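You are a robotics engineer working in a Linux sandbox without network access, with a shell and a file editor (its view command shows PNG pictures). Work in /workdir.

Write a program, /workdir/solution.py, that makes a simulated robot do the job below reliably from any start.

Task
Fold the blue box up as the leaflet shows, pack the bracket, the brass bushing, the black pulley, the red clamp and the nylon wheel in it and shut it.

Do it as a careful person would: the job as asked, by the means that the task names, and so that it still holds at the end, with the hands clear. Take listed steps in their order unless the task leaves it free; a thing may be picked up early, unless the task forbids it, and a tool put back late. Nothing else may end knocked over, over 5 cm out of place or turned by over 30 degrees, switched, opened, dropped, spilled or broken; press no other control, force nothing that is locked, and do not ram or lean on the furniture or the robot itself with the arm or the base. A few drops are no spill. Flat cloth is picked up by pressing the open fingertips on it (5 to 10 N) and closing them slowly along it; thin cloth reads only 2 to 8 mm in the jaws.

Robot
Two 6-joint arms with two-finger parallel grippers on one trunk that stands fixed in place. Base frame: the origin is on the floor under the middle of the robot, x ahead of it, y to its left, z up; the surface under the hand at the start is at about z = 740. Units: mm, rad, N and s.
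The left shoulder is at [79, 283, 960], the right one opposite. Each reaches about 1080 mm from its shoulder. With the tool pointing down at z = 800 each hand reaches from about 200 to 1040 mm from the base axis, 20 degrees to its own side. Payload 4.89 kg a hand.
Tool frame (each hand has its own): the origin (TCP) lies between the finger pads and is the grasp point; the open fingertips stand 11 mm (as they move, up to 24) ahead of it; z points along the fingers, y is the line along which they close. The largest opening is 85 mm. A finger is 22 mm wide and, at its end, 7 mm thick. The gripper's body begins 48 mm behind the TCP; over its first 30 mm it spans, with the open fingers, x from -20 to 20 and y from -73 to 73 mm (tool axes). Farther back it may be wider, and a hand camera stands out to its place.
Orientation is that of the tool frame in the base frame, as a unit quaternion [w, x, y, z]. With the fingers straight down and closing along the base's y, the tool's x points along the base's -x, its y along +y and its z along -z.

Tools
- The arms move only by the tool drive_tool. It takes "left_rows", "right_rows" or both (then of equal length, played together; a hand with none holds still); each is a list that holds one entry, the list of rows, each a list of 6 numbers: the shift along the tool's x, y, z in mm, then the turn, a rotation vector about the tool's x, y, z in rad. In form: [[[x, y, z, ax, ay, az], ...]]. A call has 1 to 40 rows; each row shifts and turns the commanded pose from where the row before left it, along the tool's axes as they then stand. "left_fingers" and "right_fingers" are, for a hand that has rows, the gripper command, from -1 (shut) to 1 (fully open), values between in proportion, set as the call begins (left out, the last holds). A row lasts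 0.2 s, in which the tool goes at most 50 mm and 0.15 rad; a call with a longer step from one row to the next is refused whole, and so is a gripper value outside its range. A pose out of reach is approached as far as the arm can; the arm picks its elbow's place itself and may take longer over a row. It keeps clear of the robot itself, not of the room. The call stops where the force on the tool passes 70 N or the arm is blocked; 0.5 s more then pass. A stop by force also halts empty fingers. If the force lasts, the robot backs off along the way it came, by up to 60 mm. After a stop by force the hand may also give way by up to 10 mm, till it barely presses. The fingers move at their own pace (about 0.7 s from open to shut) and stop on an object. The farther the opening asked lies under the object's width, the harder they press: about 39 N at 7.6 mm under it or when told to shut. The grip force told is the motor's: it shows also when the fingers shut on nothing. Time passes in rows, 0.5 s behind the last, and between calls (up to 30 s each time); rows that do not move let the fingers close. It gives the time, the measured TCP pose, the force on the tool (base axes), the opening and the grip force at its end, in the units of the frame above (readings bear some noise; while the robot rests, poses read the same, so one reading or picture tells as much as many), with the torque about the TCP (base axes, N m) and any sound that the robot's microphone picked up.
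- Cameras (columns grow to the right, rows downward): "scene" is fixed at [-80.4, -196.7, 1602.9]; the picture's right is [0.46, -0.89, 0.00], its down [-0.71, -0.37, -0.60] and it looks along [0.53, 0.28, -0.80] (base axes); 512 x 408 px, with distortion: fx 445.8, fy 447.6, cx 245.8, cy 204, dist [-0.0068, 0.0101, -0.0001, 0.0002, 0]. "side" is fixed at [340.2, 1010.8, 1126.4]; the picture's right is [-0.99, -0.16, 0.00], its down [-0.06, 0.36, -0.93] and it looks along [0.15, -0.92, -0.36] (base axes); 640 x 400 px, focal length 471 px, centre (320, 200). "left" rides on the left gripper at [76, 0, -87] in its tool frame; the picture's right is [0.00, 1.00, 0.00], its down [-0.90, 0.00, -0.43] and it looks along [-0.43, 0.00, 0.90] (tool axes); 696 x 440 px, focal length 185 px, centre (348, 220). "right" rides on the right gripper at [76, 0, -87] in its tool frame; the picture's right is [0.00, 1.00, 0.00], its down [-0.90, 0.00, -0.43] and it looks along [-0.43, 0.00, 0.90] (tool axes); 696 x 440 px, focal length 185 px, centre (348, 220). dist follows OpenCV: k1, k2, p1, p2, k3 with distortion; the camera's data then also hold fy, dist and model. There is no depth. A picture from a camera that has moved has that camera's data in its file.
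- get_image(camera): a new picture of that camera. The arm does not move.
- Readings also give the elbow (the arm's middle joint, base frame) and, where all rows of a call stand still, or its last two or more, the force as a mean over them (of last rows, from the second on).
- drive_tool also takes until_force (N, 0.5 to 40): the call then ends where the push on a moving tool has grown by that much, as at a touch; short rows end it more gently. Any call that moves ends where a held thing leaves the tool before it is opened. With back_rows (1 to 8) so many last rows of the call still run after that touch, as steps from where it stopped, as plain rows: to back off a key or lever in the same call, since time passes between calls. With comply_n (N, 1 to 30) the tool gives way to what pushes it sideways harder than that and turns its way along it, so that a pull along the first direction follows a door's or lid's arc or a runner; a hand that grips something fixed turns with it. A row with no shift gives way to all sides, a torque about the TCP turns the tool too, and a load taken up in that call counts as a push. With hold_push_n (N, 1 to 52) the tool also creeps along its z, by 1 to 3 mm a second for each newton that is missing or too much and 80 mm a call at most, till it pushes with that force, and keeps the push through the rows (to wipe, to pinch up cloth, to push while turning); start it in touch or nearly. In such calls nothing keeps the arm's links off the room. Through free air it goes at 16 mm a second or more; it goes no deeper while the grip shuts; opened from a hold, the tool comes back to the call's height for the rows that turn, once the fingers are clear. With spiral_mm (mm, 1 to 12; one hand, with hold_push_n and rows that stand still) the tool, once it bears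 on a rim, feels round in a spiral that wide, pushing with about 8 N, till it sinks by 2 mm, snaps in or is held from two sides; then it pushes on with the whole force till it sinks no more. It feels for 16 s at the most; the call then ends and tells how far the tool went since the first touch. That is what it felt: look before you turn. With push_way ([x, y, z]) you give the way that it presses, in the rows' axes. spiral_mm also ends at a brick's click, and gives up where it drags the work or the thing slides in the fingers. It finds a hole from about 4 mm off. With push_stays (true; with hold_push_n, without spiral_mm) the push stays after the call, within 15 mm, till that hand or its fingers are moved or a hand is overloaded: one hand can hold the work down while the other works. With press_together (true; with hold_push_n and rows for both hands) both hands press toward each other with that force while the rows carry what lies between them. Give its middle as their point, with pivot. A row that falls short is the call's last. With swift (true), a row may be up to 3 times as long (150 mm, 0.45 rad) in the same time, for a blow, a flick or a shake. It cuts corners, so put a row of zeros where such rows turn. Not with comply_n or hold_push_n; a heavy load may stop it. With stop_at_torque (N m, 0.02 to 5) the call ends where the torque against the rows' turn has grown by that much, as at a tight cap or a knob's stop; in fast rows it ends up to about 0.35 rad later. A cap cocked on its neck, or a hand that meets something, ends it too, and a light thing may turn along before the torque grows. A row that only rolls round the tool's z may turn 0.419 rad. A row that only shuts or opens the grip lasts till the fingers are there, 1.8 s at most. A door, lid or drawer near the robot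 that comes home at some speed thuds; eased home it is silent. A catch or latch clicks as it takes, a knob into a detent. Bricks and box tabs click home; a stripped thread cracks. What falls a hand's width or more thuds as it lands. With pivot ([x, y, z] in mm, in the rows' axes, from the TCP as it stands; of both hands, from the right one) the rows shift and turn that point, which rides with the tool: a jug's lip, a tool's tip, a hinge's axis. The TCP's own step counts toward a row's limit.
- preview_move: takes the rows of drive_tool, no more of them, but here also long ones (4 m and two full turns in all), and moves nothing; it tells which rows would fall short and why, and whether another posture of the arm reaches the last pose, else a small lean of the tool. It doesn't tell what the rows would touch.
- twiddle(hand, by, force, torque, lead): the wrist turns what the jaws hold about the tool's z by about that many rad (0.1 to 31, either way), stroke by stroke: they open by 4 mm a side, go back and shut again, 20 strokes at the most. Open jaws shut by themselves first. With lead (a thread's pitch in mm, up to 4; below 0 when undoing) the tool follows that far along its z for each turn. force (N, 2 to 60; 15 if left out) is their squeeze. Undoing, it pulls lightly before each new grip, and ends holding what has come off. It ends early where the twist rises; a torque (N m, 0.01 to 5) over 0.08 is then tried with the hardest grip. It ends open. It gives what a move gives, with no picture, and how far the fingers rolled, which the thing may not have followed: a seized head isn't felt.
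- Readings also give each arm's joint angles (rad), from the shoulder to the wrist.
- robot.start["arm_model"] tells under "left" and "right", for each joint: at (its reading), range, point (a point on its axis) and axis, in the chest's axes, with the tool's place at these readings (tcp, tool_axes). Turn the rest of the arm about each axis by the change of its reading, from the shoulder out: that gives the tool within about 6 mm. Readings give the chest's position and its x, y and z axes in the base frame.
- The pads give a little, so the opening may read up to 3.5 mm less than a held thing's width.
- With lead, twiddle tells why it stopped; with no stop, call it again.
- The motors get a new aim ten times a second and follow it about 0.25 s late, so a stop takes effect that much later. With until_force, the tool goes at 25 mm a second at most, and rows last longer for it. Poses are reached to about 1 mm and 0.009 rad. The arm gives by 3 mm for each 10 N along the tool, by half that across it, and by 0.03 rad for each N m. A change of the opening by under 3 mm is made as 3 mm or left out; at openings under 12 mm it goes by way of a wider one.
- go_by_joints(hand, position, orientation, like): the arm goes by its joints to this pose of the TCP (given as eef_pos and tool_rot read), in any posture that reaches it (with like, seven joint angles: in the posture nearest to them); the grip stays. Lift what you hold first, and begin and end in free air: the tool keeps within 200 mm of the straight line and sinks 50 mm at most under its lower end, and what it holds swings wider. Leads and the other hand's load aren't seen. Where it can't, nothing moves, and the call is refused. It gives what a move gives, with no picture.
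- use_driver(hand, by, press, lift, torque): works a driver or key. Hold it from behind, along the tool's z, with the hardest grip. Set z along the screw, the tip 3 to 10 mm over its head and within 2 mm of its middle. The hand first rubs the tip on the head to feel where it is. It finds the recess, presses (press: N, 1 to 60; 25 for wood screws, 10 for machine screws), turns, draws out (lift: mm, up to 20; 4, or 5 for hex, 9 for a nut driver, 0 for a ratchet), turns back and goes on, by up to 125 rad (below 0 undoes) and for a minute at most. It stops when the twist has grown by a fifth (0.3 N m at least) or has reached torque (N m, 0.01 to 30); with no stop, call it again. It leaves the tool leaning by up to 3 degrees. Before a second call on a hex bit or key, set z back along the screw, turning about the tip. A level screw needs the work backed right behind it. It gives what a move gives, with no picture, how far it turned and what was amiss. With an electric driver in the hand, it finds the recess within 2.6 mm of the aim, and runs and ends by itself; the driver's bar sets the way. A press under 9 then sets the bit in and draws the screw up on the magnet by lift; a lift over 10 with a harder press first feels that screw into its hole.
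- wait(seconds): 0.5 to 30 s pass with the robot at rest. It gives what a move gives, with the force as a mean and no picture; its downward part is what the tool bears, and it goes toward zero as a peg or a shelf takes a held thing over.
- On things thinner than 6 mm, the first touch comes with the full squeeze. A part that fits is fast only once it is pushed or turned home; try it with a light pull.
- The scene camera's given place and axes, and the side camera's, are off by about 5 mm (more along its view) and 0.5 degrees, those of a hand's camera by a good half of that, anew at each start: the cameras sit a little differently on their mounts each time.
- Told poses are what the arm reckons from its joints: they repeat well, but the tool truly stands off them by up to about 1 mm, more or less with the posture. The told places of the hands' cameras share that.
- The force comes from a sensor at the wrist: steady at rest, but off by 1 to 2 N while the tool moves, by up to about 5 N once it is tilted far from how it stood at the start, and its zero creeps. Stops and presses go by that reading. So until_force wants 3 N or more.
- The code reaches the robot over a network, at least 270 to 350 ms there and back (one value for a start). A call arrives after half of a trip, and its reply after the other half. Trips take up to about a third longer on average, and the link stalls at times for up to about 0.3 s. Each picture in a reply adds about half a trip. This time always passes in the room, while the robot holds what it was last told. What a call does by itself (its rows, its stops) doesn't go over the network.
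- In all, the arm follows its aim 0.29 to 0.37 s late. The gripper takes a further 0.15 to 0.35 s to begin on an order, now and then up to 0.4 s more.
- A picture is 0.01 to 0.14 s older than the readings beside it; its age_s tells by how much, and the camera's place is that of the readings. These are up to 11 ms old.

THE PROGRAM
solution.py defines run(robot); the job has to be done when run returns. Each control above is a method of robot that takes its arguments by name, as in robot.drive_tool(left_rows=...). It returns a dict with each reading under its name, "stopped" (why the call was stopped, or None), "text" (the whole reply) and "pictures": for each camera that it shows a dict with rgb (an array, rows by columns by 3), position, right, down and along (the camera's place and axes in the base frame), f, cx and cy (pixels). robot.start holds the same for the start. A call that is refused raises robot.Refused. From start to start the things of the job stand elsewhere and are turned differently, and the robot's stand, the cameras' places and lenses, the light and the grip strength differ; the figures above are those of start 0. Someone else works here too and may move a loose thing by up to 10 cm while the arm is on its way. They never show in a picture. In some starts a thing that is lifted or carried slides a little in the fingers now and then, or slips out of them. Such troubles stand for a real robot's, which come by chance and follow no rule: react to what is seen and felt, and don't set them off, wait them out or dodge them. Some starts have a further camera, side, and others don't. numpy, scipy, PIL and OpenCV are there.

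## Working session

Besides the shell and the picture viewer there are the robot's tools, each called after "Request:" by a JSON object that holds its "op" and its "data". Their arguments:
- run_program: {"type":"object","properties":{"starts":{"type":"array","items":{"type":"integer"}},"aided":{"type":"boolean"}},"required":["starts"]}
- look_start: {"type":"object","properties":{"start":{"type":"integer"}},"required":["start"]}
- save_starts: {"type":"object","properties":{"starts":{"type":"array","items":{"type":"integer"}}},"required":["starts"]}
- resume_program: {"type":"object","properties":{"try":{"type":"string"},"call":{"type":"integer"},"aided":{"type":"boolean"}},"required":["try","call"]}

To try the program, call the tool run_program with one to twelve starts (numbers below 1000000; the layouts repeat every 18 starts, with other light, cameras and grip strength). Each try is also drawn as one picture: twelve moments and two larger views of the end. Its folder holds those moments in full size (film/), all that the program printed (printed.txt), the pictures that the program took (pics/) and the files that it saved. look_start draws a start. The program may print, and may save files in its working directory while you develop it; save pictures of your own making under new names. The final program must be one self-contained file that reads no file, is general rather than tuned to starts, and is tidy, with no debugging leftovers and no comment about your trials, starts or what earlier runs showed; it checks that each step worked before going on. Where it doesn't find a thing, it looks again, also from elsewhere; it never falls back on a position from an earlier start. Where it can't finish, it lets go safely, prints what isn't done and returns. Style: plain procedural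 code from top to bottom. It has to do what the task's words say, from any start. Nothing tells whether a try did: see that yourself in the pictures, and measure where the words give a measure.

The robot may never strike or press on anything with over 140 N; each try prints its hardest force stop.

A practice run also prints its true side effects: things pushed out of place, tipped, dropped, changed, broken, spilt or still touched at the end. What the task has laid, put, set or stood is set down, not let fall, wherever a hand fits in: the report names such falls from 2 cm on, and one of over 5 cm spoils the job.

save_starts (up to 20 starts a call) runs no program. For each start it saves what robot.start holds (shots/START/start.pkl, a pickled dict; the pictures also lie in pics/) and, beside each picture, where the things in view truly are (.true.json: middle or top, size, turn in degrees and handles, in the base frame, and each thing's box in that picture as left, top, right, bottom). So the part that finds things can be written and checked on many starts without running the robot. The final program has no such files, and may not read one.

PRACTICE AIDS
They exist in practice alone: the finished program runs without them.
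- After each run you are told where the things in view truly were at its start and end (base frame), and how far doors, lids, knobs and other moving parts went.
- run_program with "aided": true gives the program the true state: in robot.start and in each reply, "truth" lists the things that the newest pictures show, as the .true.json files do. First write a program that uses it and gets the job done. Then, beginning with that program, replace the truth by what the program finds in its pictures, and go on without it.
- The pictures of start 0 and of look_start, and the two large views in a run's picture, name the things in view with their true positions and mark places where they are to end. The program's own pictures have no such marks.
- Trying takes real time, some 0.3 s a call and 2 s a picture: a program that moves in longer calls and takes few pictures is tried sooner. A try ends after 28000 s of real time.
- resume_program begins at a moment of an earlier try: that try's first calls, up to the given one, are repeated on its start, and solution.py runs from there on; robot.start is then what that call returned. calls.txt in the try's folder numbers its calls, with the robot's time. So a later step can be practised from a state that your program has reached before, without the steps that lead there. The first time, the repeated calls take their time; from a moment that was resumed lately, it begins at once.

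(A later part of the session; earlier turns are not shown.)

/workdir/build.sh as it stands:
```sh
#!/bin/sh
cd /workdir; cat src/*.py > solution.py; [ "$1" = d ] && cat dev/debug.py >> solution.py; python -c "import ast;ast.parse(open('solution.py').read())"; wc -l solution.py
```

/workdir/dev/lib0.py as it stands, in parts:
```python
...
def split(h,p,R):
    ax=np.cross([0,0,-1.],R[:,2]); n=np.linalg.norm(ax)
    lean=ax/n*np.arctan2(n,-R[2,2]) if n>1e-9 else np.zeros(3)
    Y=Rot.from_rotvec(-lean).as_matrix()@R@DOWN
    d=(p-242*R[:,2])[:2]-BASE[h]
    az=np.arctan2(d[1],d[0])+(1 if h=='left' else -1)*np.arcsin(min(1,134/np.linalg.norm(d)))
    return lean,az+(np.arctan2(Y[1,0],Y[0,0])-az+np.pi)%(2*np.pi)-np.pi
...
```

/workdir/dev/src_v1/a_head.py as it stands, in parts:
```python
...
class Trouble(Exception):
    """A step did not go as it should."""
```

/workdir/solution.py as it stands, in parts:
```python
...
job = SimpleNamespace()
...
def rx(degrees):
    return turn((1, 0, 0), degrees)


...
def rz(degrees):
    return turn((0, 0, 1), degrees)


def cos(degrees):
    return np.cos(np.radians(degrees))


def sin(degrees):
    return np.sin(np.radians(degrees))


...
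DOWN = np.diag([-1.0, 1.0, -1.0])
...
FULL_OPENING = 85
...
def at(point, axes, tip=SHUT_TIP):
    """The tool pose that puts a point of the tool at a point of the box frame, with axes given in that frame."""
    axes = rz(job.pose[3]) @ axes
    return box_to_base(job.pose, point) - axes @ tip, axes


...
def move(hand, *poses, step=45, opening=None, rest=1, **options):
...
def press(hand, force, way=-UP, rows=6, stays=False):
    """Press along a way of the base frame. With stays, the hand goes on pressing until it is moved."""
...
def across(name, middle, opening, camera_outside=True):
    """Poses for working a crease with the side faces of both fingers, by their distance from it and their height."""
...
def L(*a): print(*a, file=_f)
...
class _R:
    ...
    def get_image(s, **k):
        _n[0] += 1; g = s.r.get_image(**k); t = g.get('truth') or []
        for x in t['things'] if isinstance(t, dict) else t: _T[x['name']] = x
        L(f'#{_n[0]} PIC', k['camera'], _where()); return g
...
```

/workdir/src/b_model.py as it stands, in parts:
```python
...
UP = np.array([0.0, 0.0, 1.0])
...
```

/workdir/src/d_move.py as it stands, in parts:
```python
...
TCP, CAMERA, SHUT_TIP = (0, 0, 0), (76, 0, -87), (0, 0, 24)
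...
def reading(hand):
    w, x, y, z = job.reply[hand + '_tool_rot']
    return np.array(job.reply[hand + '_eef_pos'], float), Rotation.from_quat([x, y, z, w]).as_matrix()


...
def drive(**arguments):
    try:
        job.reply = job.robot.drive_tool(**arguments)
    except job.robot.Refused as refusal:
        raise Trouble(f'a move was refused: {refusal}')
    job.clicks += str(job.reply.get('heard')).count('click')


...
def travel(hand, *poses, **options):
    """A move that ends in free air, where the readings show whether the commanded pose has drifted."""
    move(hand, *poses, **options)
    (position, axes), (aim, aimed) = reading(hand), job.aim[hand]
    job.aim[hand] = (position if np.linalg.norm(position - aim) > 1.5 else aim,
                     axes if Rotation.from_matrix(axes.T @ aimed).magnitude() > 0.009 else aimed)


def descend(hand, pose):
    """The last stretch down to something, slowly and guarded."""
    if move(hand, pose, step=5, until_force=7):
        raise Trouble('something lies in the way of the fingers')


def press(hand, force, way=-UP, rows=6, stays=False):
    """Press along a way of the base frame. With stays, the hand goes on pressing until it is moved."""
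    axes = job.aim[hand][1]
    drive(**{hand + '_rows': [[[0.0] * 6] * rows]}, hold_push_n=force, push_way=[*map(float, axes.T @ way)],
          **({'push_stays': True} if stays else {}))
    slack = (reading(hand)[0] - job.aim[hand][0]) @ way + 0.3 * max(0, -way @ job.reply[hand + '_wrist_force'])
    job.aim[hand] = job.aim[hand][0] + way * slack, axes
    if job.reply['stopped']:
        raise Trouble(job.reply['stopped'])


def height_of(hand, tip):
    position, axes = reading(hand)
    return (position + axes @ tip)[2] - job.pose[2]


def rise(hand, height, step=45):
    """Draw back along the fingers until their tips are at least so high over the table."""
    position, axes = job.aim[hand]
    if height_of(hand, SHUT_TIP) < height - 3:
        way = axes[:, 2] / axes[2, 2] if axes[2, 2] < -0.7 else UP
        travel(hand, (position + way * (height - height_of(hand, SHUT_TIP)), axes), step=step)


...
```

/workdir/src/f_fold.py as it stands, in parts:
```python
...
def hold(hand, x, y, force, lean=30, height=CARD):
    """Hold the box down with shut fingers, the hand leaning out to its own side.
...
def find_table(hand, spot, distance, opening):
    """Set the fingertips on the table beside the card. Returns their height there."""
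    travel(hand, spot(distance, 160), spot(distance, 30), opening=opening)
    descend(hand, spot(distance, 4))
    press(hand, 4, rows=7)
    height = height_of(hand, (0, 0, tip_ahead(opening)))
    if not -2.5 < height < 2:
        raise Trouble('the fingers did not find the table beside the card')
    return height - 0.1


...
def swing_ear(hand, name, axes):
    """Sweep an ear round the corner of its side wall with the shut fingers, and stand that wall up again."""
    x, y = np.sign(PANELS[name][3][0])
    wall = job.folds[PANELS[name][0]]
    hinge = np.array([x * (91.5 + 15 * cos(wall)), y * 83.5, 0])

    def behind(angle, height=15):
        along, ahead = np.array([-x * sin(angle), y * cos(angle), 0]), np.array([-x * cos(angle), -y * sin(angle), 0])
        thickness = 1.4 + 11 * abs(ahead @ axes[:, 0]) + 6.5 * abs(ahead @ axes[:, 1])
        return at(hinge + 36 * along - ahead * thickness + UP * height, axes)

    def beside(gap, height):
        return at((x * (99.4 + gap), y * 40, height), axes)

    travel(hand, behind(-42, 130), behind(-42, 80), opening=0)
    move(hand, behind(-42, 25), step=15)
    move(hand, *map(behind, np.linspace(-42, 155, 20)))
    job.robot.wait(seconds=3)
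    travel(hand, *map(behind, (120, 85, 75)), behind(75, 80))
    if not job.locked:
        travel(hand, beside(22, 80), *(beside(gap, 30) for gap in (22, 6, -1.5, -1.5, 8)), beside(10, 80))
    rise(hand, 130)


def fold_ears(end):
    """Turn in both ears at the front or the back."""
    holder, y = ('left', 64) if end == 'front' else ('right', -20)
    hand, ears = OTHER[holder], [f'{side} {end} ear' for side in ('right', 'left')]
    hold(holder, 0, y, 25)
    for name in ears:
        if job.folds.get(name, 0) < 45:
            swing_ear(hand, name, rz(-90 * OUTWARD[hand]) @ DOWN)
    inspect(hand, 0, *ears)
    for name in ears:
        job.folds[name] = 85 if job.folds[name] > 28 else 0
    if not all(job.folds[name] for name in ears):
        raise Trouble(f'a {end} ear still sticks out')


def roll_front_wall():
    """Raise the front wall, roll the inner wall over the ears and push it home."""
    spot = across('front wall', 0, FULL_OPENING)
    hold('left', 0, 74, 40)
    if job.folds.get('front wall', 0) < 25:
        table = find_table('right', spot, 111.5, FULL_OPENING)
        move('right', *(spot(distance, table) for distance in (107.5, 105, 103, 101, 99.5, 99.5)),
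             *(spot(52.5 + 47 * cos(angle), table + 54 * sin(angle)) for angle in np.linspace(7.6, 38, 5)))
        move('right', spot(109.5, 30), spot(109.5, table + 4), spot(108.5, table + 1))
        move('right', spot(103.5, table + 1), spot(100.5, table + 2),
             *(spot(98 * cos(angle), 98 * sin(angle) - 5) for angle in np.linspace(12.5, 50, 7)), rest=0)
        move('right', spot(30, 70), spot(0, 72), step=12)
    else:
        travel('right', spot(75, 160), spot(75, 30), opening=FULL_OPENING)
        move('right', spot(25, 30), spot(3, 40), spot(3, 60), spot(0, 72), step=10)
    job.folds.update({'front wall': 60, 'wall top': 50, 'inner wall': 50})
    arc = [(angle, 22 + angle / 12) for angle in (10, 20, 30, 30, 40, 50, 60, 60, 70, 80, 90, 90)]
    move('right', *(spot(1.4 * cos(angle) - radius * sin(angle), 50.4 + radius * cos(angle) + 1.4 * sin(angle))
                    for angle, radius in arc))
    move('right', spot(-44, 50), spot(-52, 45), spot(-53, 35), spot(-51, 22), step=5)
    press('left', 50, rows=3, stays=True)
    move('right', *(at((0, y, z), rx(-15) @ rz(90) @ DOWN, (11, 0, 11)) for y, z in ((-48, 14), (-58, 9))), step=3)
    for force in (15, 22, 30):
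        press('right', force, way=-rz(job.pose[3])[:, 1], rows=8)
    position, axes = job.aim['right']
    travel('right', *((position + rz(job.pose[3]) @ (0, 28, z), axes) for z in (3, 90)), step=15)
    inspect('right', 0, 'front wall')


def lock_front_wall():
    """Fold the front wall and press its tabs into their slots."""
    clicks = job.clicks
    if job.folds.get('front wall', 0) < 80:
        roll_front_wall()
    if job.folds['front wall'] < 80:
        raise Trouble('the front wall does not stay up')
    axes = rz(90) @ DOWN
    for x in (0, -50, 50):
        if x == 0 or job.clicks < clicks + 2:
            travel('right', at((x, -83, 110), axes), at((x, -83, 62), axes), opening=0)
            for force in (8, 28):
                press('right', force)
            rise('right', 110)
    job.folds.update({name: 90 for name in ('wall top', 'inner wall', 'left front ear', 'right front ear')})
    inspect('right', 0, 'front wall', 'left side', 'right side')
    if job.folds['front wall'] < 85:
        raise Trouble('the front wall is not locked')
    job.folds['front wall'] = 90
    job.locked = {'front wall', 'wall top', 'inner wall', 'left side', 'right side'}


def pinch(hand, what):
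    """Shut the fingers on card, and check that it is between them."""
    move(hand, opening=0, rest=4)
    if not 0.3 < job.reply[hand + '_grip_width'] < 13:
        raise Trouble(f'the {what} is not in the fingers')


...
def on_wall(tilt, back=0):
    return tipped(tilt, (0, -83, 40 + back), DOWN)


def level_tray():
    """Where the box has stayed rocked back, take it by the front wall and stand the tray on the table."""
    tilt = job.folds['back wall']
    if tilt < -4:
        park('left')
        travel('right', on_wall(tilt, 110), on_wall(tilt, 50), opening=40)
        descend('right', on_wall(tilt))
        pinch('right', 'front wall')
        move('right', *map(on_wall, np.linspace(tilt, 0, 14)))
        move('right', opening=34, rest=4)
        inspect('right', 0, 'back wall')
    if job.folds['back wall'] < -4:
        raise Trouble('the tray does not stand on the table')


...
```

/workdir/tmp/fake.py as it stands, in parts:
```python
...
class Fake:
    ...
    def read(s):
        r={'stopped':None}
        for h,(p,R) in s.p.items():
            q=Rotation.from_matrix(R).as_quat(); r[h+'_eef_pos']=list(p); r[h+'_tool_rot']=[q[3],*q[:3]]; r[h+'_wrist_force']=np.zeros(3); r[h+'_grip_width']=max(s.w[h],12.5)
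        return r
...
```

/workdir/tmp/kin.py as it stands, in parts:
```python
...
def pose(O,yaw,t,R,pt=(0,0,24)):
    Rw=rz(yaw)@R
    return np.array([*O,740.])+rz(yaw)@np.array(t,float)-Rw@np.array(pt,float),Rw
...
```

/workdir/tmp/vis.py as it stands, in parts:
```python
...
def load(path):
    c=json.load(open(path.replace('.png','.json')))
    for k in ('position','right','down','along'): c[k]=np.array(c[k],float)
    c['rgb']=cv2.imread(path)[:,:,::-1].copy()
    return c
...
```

View /workdir/tmp/a.png

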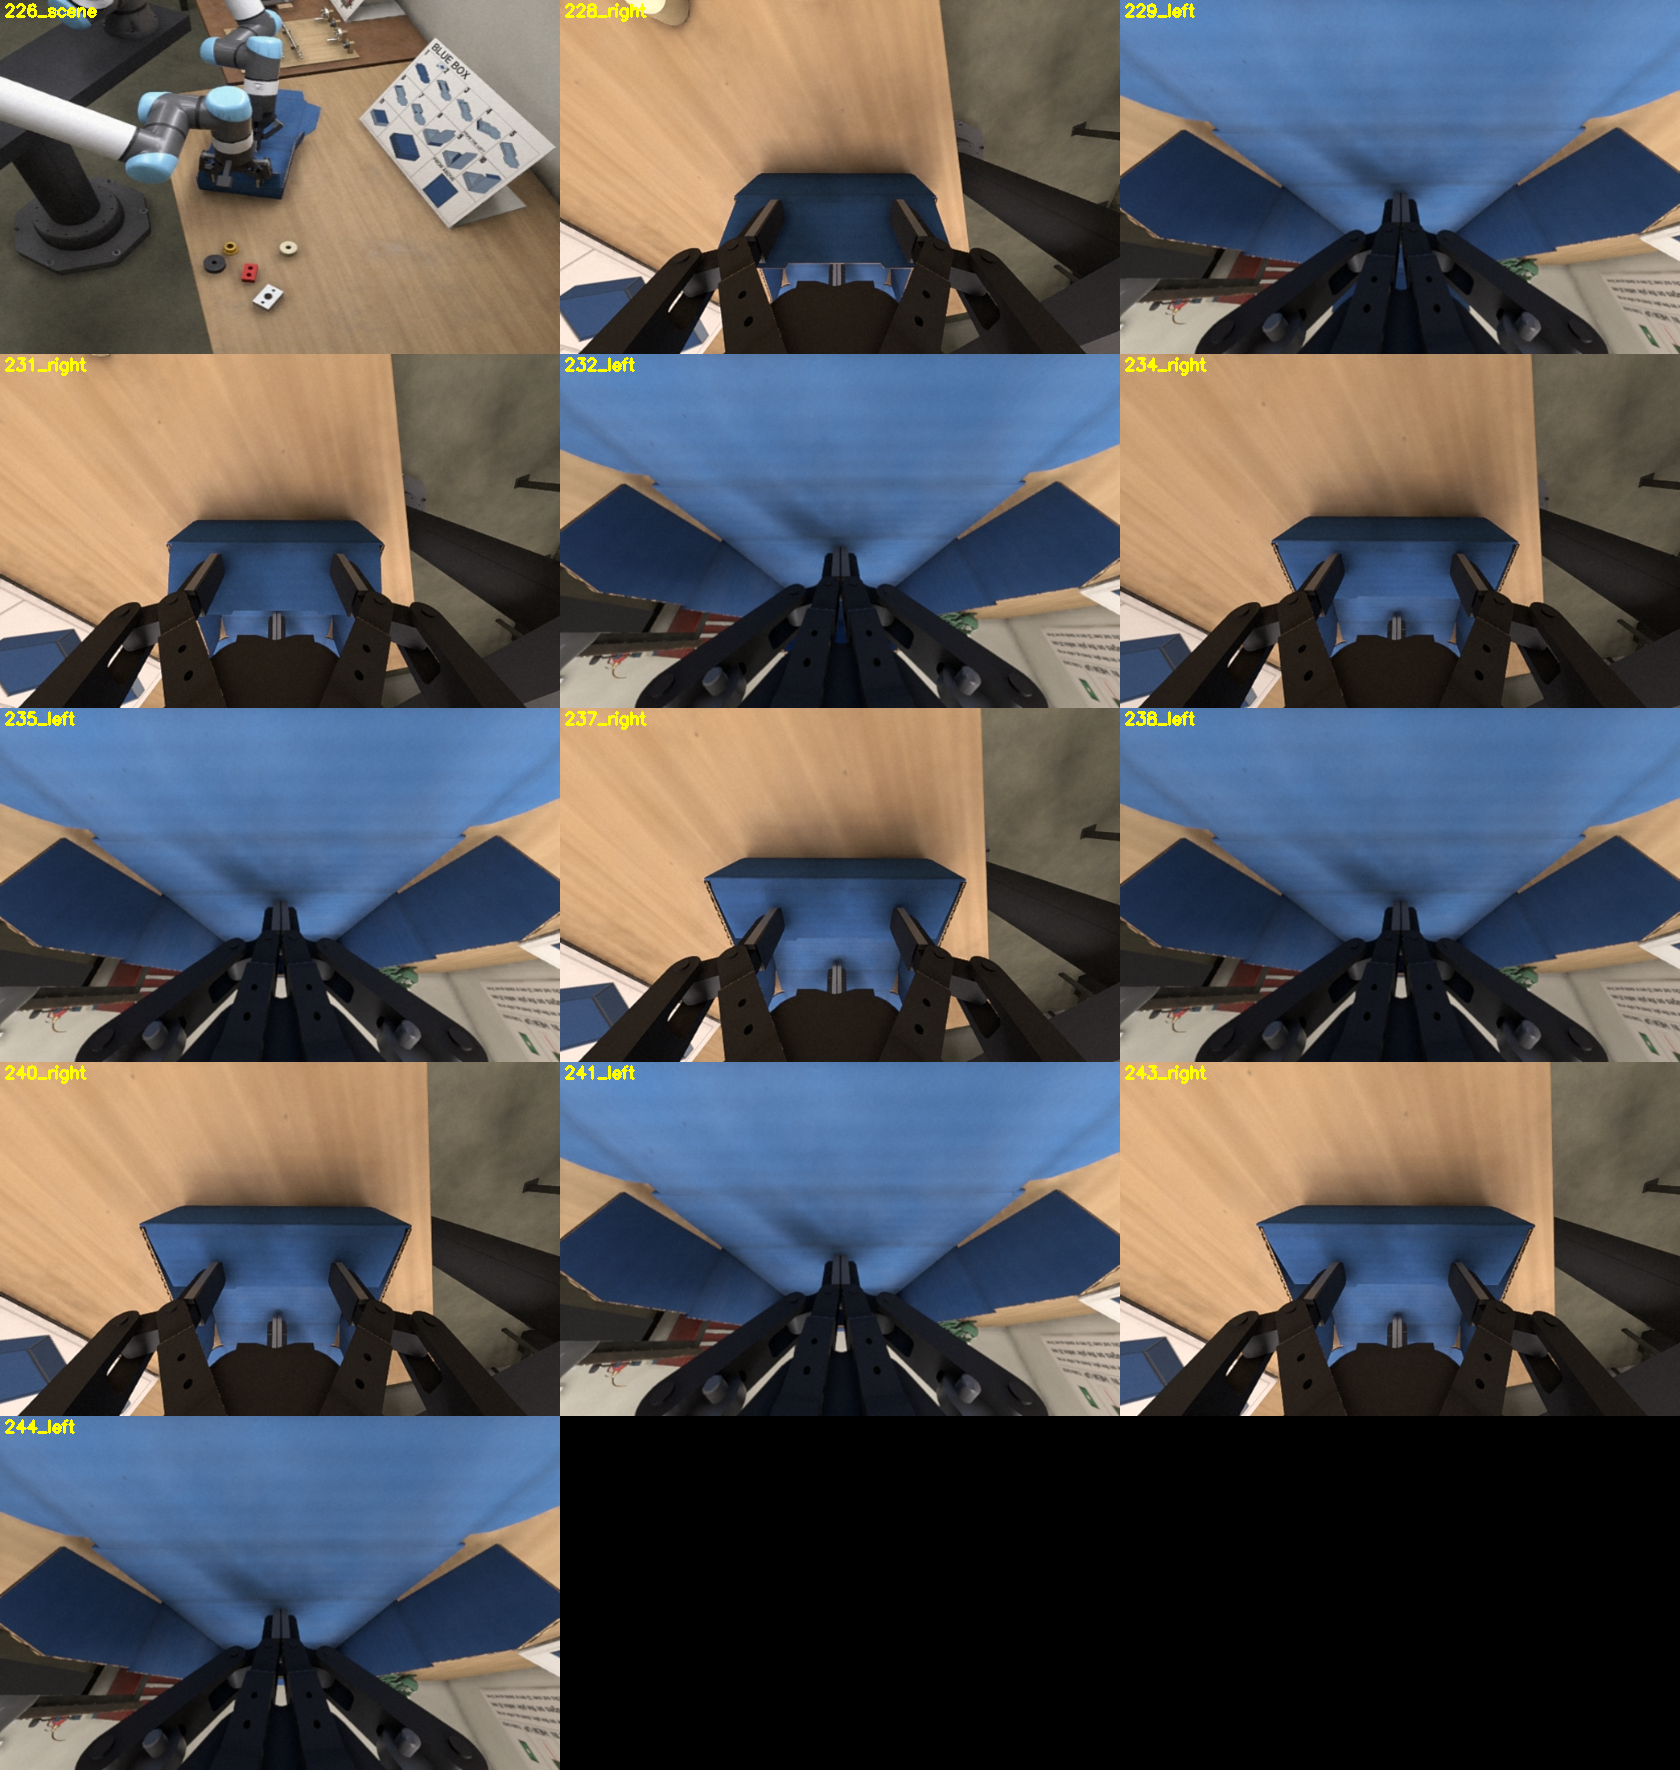

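```bash
cd /workdir; cat > tmp/r.py <<'EOF'

def show(tag, cams=('right',)):
    for c in cams: job.robot.get_image(camera=c)
    L('==', tag, ' '.join(f"{''.join(w[0] for w in k[9:].split())}={v['now']:.1f}" for k, v in _T.items() if k.startswith('blue box') and abs(v.get('now', 0)) > 1.5), _T['blue box']['centre'], _T['blue box']['yaw'])
def run(robot):
    job.__dict__.update(_pk.load(open('/workdir/runs/050_start4/snap_172.pkl', 'rb'))[1]); job.robot = _R(robot); job.reply = robot.start
    spot = across('front wall', 0, FULL_OPENING)
    job.aim['right'] = spot(0, 72)
    show('start')
    def P(angle, back=0):
        radius = 22 + angle / 12
        return spot(back + 1.4 * cos(angle) - radius * sin(angle), 50.4 + radius * cos(angle) + 1.4 * sin(angle))
    for seq in ([(10,), (20,), (30,), (30,)], [(40,), (50,), (60,), (60,)], [(70,)], [(70, 3)], [(70, 6)], [(80, 5)], [(90, 4), (90, 4)]):
        move('right', *(P(*a) for a in seq)); show(str(seq))
    for p in ((-44, 50), (-52, 45), (-53, 35), (-51, 22)):
        move('right', spot(*p), step=5); show(str(p))
        if job.reply['right_wrist_force'][2] > 14: return
    press('left', 50, rows=3, stays=True)
    move('right', *(at((0, y, z), rx(-15) @ rz(90) @ DOWN, (11, 0, 11)) for y, z in ((-48, 14), (-58, 9))), step=3); show('low')
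    for force in (15, 22, 30, 30):
        press('right', force, way=-rz(job.pose[3])[:, 1], rows=8); show(force)
EOF
./build.sh d; cat tmp/r.py >> solution.py
```

```text
1289 solution.py
```

Request:
{"op": "resume_program", "data": {"try": "050_start4", "call": 183, "aided": true}}

```text
start 4: the program ran to its end; ended at 547 s after 34 calls; force stops 0; side effects: parts box is still touched; parts box inner is still touched; picture: runs/052_start4/film.png
truly, at the start (base frame, mm): blue box middle [655.0, 92.0, 741.0], turned 50.0 degrees; bracket middle [892.0, -226.0, 749.0], turned 87.0 degrees; blue box inside top [653.0, 93.0, 743.0], turned 50.0 degrees; brass bushing middle [759.0, -152.0, 750.0], turned -108.0 degrees; black pulley middle [968.0, 106.0, 749.0], turned -72.0 degrees; red clamp middle [828.0, -190.0, 749.0], turned 113.0 degrees; nylon wheel middle [850.0, -56.0, 750.0], turned 55.0 degrees; blue box right back ear middle [644.0, 252.0, 741.0], turned to 0.0 degrees (shut 90.0, open 0.0); blue box right lid wing middle [554.0, 315.0, 741.0], turned to 0.0 degrees (shut 90.0, open 0.0); blue box back wall middle [569.0, 164.0, 741.0], turned to -0.0 degrees (shut 90.0, open 0.0); blue box lid middle [488.0, 232.0, 741.0], turned to 0.0 degrees (shut 90.0, open 0.0); blue box right side middle [729.0, 181.0, 741.0], turned to 0.0 degrees (shut 90.0, open 0.0); blue box lid flap middle [410.0, 297.0, 741.0], turned to 0.0 degrees (shut 90.0, open 0.0); blue box left lid wing middle [417.0, 153.0, 741.0], turned to 0.0 degrees (shut 90.0, open 0.0); blue box left back ear middle [495.0, 75.0, 741.0], turned to 0.0 degrees (shut 90.0, open 0.0); bronze half nut middle [453.0, 492.0, 761.0], turned -45.0 degrees
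truly, at the end (base frame, mm): blue box middle [658.0, 76.0, 741.0], turned 20.0 degrees; bracket middle [892.0, -226.0, 749.0], turned 87.0 degrees; blue box inside top [657.0, 78.0, 743.0], turned 20.0 degrees; brass bushing middle [759.0, -152.0, 750.0], turned -108.0 degrees; black pulley middle [756.0, -205.0, 749.0], turned -102.0 degrees; red clamp middle [828.0, -190.0, 749.0], turned 113.0 degrees; nylon wheel middle [860.0, -95.0, 750.0], turned 56.0 degrees; blue box inner wall middle [685.0, 1.0, 768.0], turned to 104.8 degrees (shut 90.0, open 0.0); blue box front wall middle [687.0, -5.0, 766.0], turned to 89.8 degrees (shut 90.0, open 0.0); blue box wall top middle [686.0, -2.0, 791.0], turned to 75.5 degrees (shut 90.0, open 0.0); blue box back wall middle [620.0, 181.0, 742.0], turned to 0.8 degrees (shut 90.0, open 0.0); blue box right front ear middle [744.0, 19.0, 766.0], turned to 89.6 degrees (shut 90.0, open 0.0); blue box left back ear middle [530.0, 147.0, 766.0], turned to -10.1 degrees (shut 90.0, open 0.0); blue box right back ear middle [712.0, 213.0, 766.0], turned to -12.7 degrees (shut 90.0, open 0.0); blue box left side middle [572.0, 45.0, 766.0], turned to 90.3 degrees (shut 90.0, open 0.0); blue box right side middle [744.0, 107.0, 766.0], turned to 90.4 degrees (shut 90.0, open 0.0)
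truly, parts that move: blue box right back ear turns from 90 (shut) to 0 (open) degrees: 0 at the start, -12.7 to 0 on the way, -12.7 at the end; blue box right lid wing turns from 90 (shut) to 0 (open) degrees: 0 at the start, 0 to 0 on the way, 0 at the end; blue box back wall turns from 90 (shut) to 0 (open) degrees: -0 at the start, -0 to 0.8 on the way, 0.8 at the end; blue box lid turns from 90 (shut) to 0 (open) degrees: 0 at the start, 0 to 0 on the way, 0 at the end; blue box right side turns from 90 (shut) to 0 (open) degrees: 0 at the start, 0 to 90.5 on the way, 90.4 at the end; blue box lid flap turns from 90 (shut) to 0 (open) degrees: 0 at the start, 0 to 0 on the way, 0 at the end; blue box left lid wing turns from 90 (shut) to 0 (open) degrees: 0 at the start, 0 to 0 on the way, 0 at the end; blue box left back ear turns from 90 (shut) to 0 (open) degrees: 0 at the start, -10.1 to 0 on the way, -10.1 at the end
```

```bash
cd /workdir; grep -v PIC $(ls -d runs/* | tail -1)/log.txt | cut -c1-150
```

```text
== start iw=8.8 wt=13.2 fw=84.9 lfe=96.4 rfe=92.9 lbe=-10.1 rbe=-12.7 rs=87.2 [653.0, 84.0, 741.0] 20.0
#2 508s  R [ -0.1 -88.2  72. ] F [-0.2 -6.  -1. ] w 85.2   
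== [(10,), (20,), (30,), (30,)] iw=10.4 wt=17.3 fw=90.8 lfe=96.4 rfe=95.9 lbe=-10.1 rbe=-12.7 rs=87.1 [653.0, 84.0, 741.0] 20.0
#4 510s  R [  0.2 -77.4  66.5] F [-0.2 -7.3  2.5] w 85.2   
== [(40,), (50,), (60,), (60,)] iw=14.7 wt=40.8 fw=91.3 lfe=110.2 rfe=109.4 lbe=-10.1 rbe=-12.7 rs=86.8 [653.0, 84.0, 741.0] 20.0
#6 512s  R [  0.2 -73.1  63.2] F [-0.1 -6.1  3.5] w 85.2   
== [(70,)] iw=14.7 wt=52.2 fw=91.3 lfe=110.2 rfe=109.4 lbe=-10.1 rbe=-12.7 rs=86.8 [653.0, 84.0, 741.0] 20.0
#8 514s  R [  0.2 -74.2  64.3] F [ 0.1 -0.3  4.1] w 85.2   
== [(70, 3)] iw=13.4 wt=50.7 fw=90.7 lfe=96.5 rfe=96.2 lbe=-10.1 rbe=-12.7 rs=86.9 [653.0, 84.0, 741.0] 20.0
#10 516s  R [  0.4 -77.5  64.2] F [0.5 0.1 4.4] w 85.2   
== [(70, 6)] iw=12.4 wt=49.2 fw=90.3 lfe=96.5 rfe=93.0 lbe=-10.1 rbe=-12.7 rs=86.9 [653.0, 84.0, 741.0] 20.0
#12 518s  R [  0.4 -74.9  60. ] F [ 0.6 -1.7  5.5] w 85.7   
== [(80, 5)] iw=12.8 wt=60.2 fw=90.6 lfe=96.5 rfe=93.0 lbe=-10.1 rbe=-12.7 rs=86.8 [653.0, 84.0, 741.0] 20.0
#14 520s  R [  0.5 -73.1  54.8] F [-1.5 -4.3  5.5] w 85.7   
== [(90, 4), (90, 4)] iw=14.8 wt=72.0 fw=90.7 lfe=96.9 rfe=94.0 lbe=-10.1 rbe=-12.7 rs=87.4 [653.0, 84.0, 741.0] 20.0
#16 522s  R [  0.6 -54.3  53.3] F [ 0.  -3.7  4.7] w 85.2   
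== (-44, 50) iw=12.6 wt=76.8 fw=90.8 lfe=97.9 rfe=97.1 lbe=-10.1 rbe=-12.7 rs=87.4 ls=87.0 [653.0, 84.0, 741.0] 20.0
#18 524s  R [  0.6 -46.6  50.5] F [-0.1 -4.9  9. ] w 85.7   
== (-52, 45) iw=17.0 wt=78.8 fw=90.8 lfe=97.9 rfe=97.5 lbe=-10.1 rbe=-12.7 rs=87.4 ls=87.9 [653.0, 84.0, 741.0] 20.0
#20 526s  R [ -0.2 -44.1  38.2] F [ 0.5 -0.3  4.7] w 85.7   
== (-53, 35) iw=20.9 wt=97.0 fw=90.6 lfe=93.6 rfe=93.6 lbe=-10.1 rbe=-12.7 rs=87.4 ls=90.5 [653.0, 84.0, 741.0] 20.0
#22 529s  R [  0.2 -45.   25.7] F [-0.4  1.   5.4] w 85.7   
== (-51, 22) iw=39.0 wt=98.5 fw=90.6 lfe=92.6 rfe=92.5 lbe=-10.1 rbe=-12.7 rs=87.4 ls=90.5 [653.0, 84.0, 741.0] 20.0
#24 531s press L [ 2.4 64.5  8. ] F [-7.8 12.1 50.1] w 0.0   
#25 534s  R [ -0.1 -45.9   6.7] F [-0.   2.6  0.4] w 85.2   
== low iw=52.5 wt=98.1 fw=90.4 lfe=91.0 rfe=90.6 lbe=-10.1 rbe=-12.7 rs=90.5 ls=90.5 [654.0, 84.0, 741.0] 20.0
#27 537s press R [ -0.6 -54.6   6.9] F [ 0.9 13.5 -1. ] w 85.2   
== 15 iw=62.5 wt=96.7 fw=88.7 lfe=89.6 rfe=89.6 lbe=-10.1 rbe=-12.7 rs=90.5 ls=90.5 [655.0, 83.0, 741.0] 20.0
#29 540s press R [ -0.5 -58.4   8.3] F [ 1.  19.9  1.5] w 85.7   
== 22 iw=65.3 wt=94.7 fw=88.7 lfe=89.5 rfe=89.5 lbe=-10.1 rbe=-12.7 rs=90.5 ls=90.5 [656.0, 80.0, 741.0] 20.0
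#31 543s press R [ -0.  -69.9   9.7] F [ 0.4 20.7  4.8] w 85.7   
== 30 iw=101.3 wt=71.9 fw=89.3 lfe=89.6 rfe=89.6 lbe=-10.1 rbe=-12.7 rs=90.5 ls=90.3 [657.0, 78.0, 741.0] 20.0
#33 546s press R [ -0.4 -77.4   9. ] F [ 2.9 28.7  2.7] w 85.7   
== 30 iw=105.1 wt=75.3 fw=89.8 lfe=89.6 rfe=89.6 lbe=-10.1 rbe=-12.7 rs=90.5 ls=90.3 [658.0, 76.0, 741.0] 20.0
```

```bash
cd /workdir; grep -E "slide_box" runs/050_start9/log.txt | grep -vE "park|rise|look" | cut -c1-170 | head -32; grep -E "== (slide_box|survey)" runs/050_start6/log.txt | cut -c1-140
```

```text
#30 71s make_room>slide_box L [-10.4 259.9  34.9] F [0.5 0.7 2. ] w 0.0   
#31 73s make_room>slide_box>descend L [ -9.9 260.1  11.1] F [0.7 0.6 1.7] w 0.0   
#32 75s make_room>slide_box>press L [-10.4 260.    4.1] F [0.9 1.2 2.4] w 0.0   
#33 80s make_room>slide_box R [   1.9 -115.7   30.5] F [0.  0.2 0.2] w 0.0   
#34 82s make_room>slide_box>descend R [   0.  -115.5    9.4] F [-0.2 -0.1  0.6] w 0.0   
#35 84s make_room>slide_box>press R [   0.2 -115.6    1.3] F [-1.8 -1.3  9.7] w 0.0   
#36 88s make_room>slide_box L [155.9 193.8   5.2] F [0.8 1.1 1.7] w 0.0   
#36 88s make_room>slide_box R [ -34.9 -128.2    3. ] F [ 2.6 -0.5  7. ] w 0.0   
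== slide_box goal [432.   80.  741.7 -21. ] [398.3  96.  740.2  -6.3] err [ 1.3 -2.  -0.3] true 
#44 106s make_room>slide_box L [-10.2 260.1  36.2] F [0.6 1.  1.7] w 0.0   
#45 108s make_room>slide_box>descend L [-10.1 260.2  12.4] F [0.3 0.7 1.6] w 0.0   
#46 111s make_room>slide_box>press L [-10.1 260.    5.7] F [0.3 1.1 2.5] w 0.0   
#47 115s make_room>slide_box R [  -2.5 -114.3   34.6] F [-0.4 -0.3  0.1] w 0.0   
#48 117s make_room>slide_box>descend R [   0.7 -115.1    8.8] F [-0.2 -0.3 -0.5] w 0.0   
#49 120s make_room>slide_box>press R [   0.5 -115.2    2.9] F [-2.2 -2.   9.6] w 0.0   
#50 123s make_room>slide_box L [134.8 230.7   5.1] F [0.5 1.1 2.5] w 0.0   
#50 123s make_room>slide_box R [   3.1 -120.1    3.1] F [-1.8 -1.5  8.2] w 0.0   
== slide_box goal [432.   80.  741.7 -21. ] [404.2  92.7 740.3  -8.7] err [ 1.2 -1.3  0.3] true 
#58 140s make_room>slide_box L [-10.6 260.5  36.1] F [0.1 0.9 1.4] w 0.0   
#59 142s make_room>slide_box>descend L [-10.7 260.4  12.7] F [0.7 0.9 1.5] w 0.0   
#60 145s make_room>slide_box>press L [-10.4 260.8   5.5] F [-0.7  0.7  5.9] w 0.0   
#61 149s make_room>slide_box R [  -2.  -115.    34.7] F [-0.3 -0.2 -0.2] w 0.0   
#62 152s make_room>slide_box>descend R [   0.2 -115.2    8.9] F [-0.3 -0.1  0.2] w 0.0   
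#63 154s make_room>slide_box>press R [  -0.2 -115.     2.7] F [-2.3 -2.   8.9] w 0.0   
#64 157s make_room>slide_box L [111.4 240.4   5.7] F [-2.   2.   6.3] w 0.0   
#64 157s make_room>slide_box R [   1.9 -117.9    3.1] F [ 0.7 -0.3  7.6] w 0.0   
== slide_box goal [432.   80.  741.7 -21. ] [410.7  90.2 740.2 -11.3] err [ 1.7 -1.8 -0.3] true 
#72 174s make_room>slide_box L [-10.7 260.3  36.5] F [0.2 0.2 1.3] w 0.0   
#73 176s make_room>slide_box>descend L [-10.4 260.5  13.1] F [0.3 0.8 1.6] w 0.0   
#74 179s make_room>slide_box>press L [-10.5 260.4   5.3] F [-2.1  0.4 10.9] w 0.0   
#75 183s make_room>slide_box R [  -0.4 -116.    31. ] F [-0.5  0.2  0.2] w 0.0   
#76 185s make_room>slide_box>descend R [   0.3 -115.     8.9] F [-0.1 -0.8  0. ] w 0.0   
== survey [592.1 298.  741.5 -29.3] err [ 0.1  1.  -0.3] true  {'red clamp': array([652., -77.,   4.]), 'brass bushing': array([506. , 100.5
== slide_box goal [524.  136.  741.5 -27. ] [532.2 156.1 739.4 -27. ] err [-0.8  0.1  0. ] true 
== slide_box goal [524.  136.  741.5 -27. ] [525.  135.9 739.5 -27.1] err [-1.  -0.1 -0.1] true 
== survey [533.2 140.4 739.5 -28.7] err [0.2 0.4 0.3] true ls=87 lbe=-12 lfe=85 fw=51 wt=36 rs=86 iw=13 rfe=94 rbe=-9 {'red clamp': array([6
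== survey [536.1 138.7 739.5 -28.8] err [ -5.9 -11.3   0.2] true ls=90 lbe=93 bw=31 lfe=90 fw=89 wt=90 rs=90 iw=89 rfe=90 rbe=92 {'red clamp
```

View /workdir/runs/050_start9/film.png

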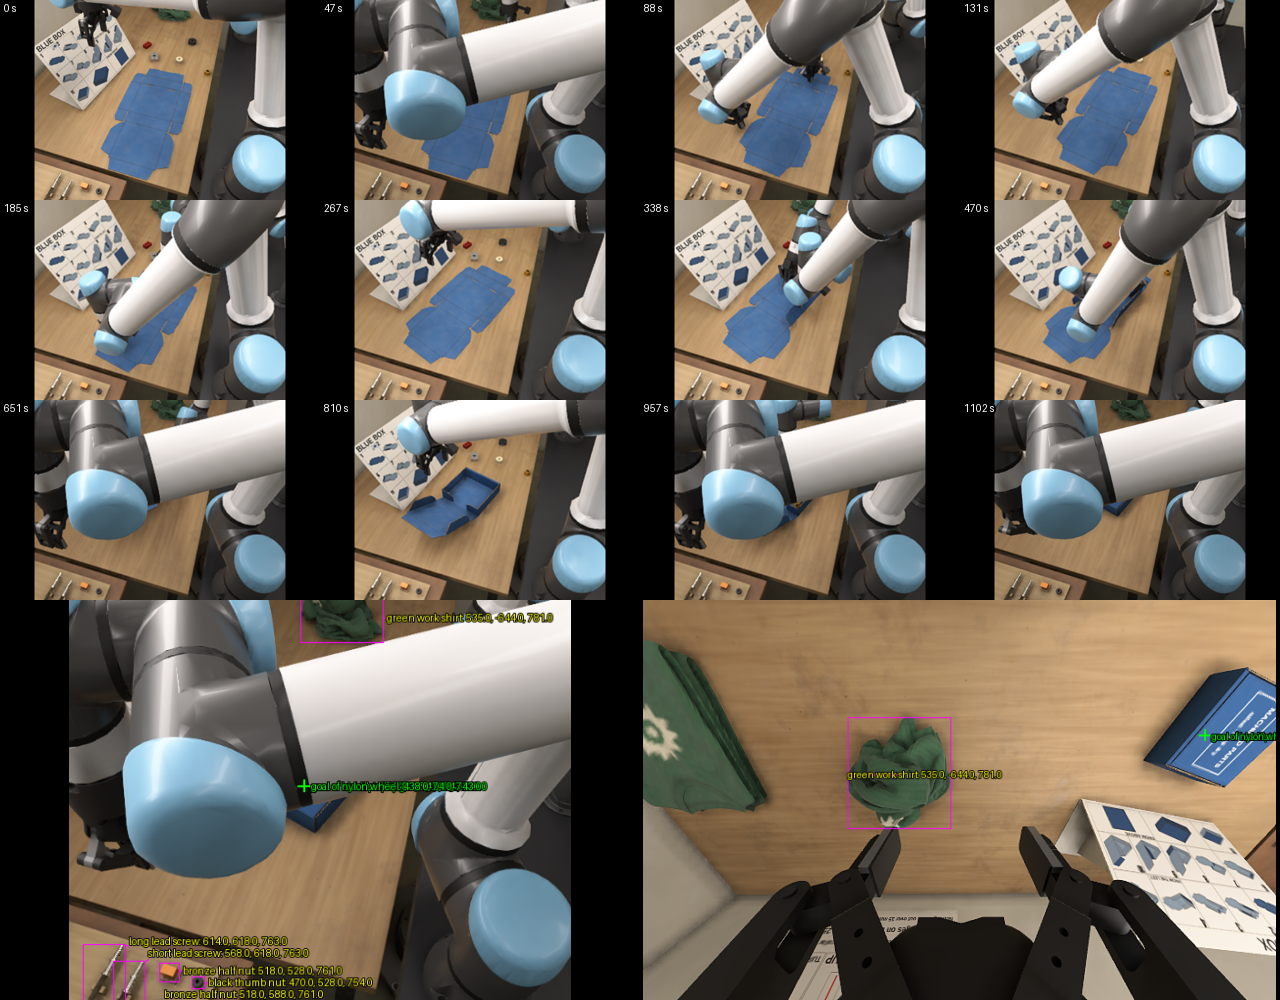

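```bash
cd /workdir; cat > tmp/ed.py <<'EOF'
def sub(f, a, b):
    f = '/workdir/src/' + f
    s = open(f).read(); assert s.count(a) == 1, (f, a, s.count(a)); open(f, 'w').write(s.replace(a, b))
EOF
python - <<'EOF'
import sys; sys.path.insert(0, 'tmp'); from ed import sub
sub('d_move.py', '''    """Press along a way of the base frame. With stays, the hand goes on pressing until it is moved."""
    axes = job.aim[hand][1]
    drive(**{hand + '_rows': [[[0.0] * 6] * rows]}, hold_push_n=force, push_way=[*map(float, axes.T @ way)],
          **({'push_stays': True} if stays else {}))
    slack = (reading(hand)[0] - job.aim[hand][0]) @ way + 0.3 * max(0, -way @ job.reply[hand + '_wrist_force'])
    job.aim[hand] = job.aim[hand][0] + way * slack, axes
    if job.reply['stopped']:
        raise Trouble(job.reply['stopped'])
''', '''    """Press along a way of the base frame till the force is there. With stays, it lasts until the hand is moved."""
    position, axes = job.aim[hand]
    for _ in range(3):
        drive(**{hand + '_rows': [[[0.0] * 6] * 7]}, hold_push_n=force, push_way=[*map(float, axes.T @ way)],
              **({'push_stays': True} if stays else {}))
        felt = max(0, -way @ job.reply[hand + '_wrist_force'])
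        job.aim[hand] = position + way * ((reading(hand)[0] - position) @ way + 0.3 * felt), axes
        if job.reply['stopped']:
            raise Trouble(job.reply['stopped'])
        if felt > 0.8 * force:
            return
''')
sub('d_move.py', "def press(hand, force, way=-UP, rows=6, stays=False):", "def press(hand, force, way=-UP, stays=False):")
sub('f_fold.py', '''    descend(hand, spot(distance, 4))
    press(hand, 4, rows=7)
''', '''    descend(hand, spot(distance, 3))
    press(hand, 5)
''')
sub('f_fold.py', '''    arc = [(angle, 22 + angle / 12) for angle in (10, 20, 30, 30, 40, 50, 60, 60, 70, 80, 90, 90)]
    move('right', *(spot(1.4 * cos(angle) - radius * sin(angle), 50.4 + radius * cos(angle) + 1.4 * sin(angle))
                    for angle, radius in arc))
    move('right', spot(-44, 50), spot(-52, 45), spot(-53, 35), spot(-51, 22), step=5)
    press('left', 50, rows=3, stays=True)
''', '''    move('right', *map(over_ears, (10, 20, 30, 30, 40, 50, 60, 60, 70, 70)))
    # Pressed past upright, the wall levers the ears inwards; eased back, it lets them out from under the inner wall.
    move('right', over_ears(70, 3), over_ears(70, 6), rest=3)
    move('right', over_ears(80, 5), over_ears(90, 4), rest=2)
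    if move('right', spot(-44, 50), spot(-52, 45), spot(-53, 35), spot(-51, 22), step=5, until_force=25):
        raise Trouble('the inner wall is caught on an ear')
    press('left', 50, stays=True)
''')
sub('f_fold.py', '''    spot = across('front wall', 0, FULL_OPENING)
    hold('left', 0, 74, 40)
''', '''    spot = across('front wall', 0, FULL_OPENING)

    def over_ears(angle, back=0):
        radius = 22 + angle / 12
        return spot(back + 1.4 * cos(angle) - radius * sin(angle), 50.4 + radius * cos(angle) + 1.4 * sin(angle))

    hold('left', 0, 74, 40)
''')
sub('f_fold.py', '''    for force in (15, 22, 30):
        press('right', force, way=-rz(job.pose[3])[:, 1], rows=8)
''', '''    for force in (15, 22, 30):
        press('right', force, way=-rz(job.pose[3])[:, 1])
''')
sub('f_fold.py', '''    clicks = job.clicks
    if job.folds.get('front wall', 0) < 80:''', '''    if job.folds.get('front wall', 0) < 80:''')
sub('f_fold.py', '''    axes = rz(90) @ DOWN
    for x in (0, -50, 50):
        if x == 0 or job.clicks < clicks + 2:
            travel('right', at((x, -83, 110), axes), at((x, -83, 62), axes), opening=0)
            for force in (8, 28):
                press('right', force)
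            rise('right', 110)
    job.folds.update''', '''    axes = rz(90) @ DOWN
    for x in (0, -50, 50):
        travel('right', at((x, -83, 110), axes), at((x, -83, 60), axes), opening=0)
        for force in (8, 28):
            press('right', force)
        home = job.clicks >= 2 or height_of('right', SHUT_TIP) < 52.3
        rise('right', 110)
        if home:
            break
        travel('right', on_wall(0, 95), on_wall(0, 50), opening=34)
        descend('right', on_wall(0, -9))
        pinch('right', 'front wall')
        move('right', opening=34, rest=4)
        rise('right', 110)
    else:
        raise Trouble('the tabs are not in their slots')
    job.folds.update''')
sub('f_fold.py', "    move(hand, *map(behind, np.linspace(-42, 155, 20)))", "    move(hand, *map(behind, np.linspace(-42, 149 if y < 0 else 155, 20)))")
s = open('src/f_fold.py').read()
a = s.index('def pinch(hand'); b = s.index('def level_tray')
block = s[a:b]; s = s[:a] + s[b:]
s = s.replace('def roll_front_wall', block + 'def roll_front_wall')
open('src/f_fold.py', 'w').write(s)
EOF
grep -n "rows=" src/*.py; python - <<'EOF'
import cv2
ims=[cv2.imread(f'/workdir/runs/050_start4/pics/{n}') for n in sorted(__import__('os').listdir('/workdir/runs/050_start4/pics')) if n.endswith('right.png')]
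EOF
ls runs/050_start4/pics | grep png | tr '\n' ' '; grep PIC runs/050_start4/log.txt | awk '{print $1}' | tr '\n' ' '
```

```text
000_left.png 000_right.png 000_scene.png 000_side.png 008_left.png 010_left.png 013_left.png 017_right.png 019_right.png 022_right.png 026_left.png 042_right.png 073_left.png 090_left.png 093_left.png 095_left.png 098_left.png 100_left.png 105_right.png 107_right.png 109_right.png 112_right.png 133_left.png 152_left.png 176_right.png 181_left.png 183_left.png 185_left.png 188_right.png 191_right.png 193_right.png 210_right.png 232_left.png 234_left.png 236_left.png 240_right.png 242_right.png 244_right.png 265_right.png 272_right.png 293_left.png 296_right.png 316_right.png 336_left.png 355_left.png 373_left.png 383_right.png 385_right.png 396_right.png 399_right.png 411_right.png 414_right.png 425_right.png 429_right.png 440_right.png 443_right.png 454_right.png 458_right.png 483_right.png 485_right.png #6 #8 #10 #13 #15 #17 #20 #32 #55 #69 #71 #73 #75 #77 #81 #83 #85 #87 #104 #121 #142 #146 #148 #150 #153 #155 #157 #172 #192 #194 #196 #199 #201 #203 #222 #229 #248 #251 #270 #288 #306 #323 #332 #334 #345 #348 #359 #362 #373 #376 #387 #390 #401 #404 #428 #430 
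```

```bash
cd /workdir; sed -i 's/85 if job.folds\[name\] > 28 else 0/85 if job.folds[name] > 15 else 0/' src/f_fold.py; ./build.sh d; cat > tmp/sum.sh <<'EOF'
#!/bin/sh
# summary of a run's log
for d in "$@"; do echo "--- $d"; cat $d/printed.txt | cut -c1-200; grep -E "==|SHORT|thud|click|stopped" $d/log.txt | grep -vE "== (take|STEP|calibrate)|as much as was asked" | sed -E 's/\{.*//; s/ (rbe|lbe|rs|ls|rfe|lfe|fw)=(89|90|91)//g; s/== inspect (left|right) /== /' | cut -c1-150; done
EOF
chmod +x tmp/sum.sh
```

```text
1307 solution.py
```

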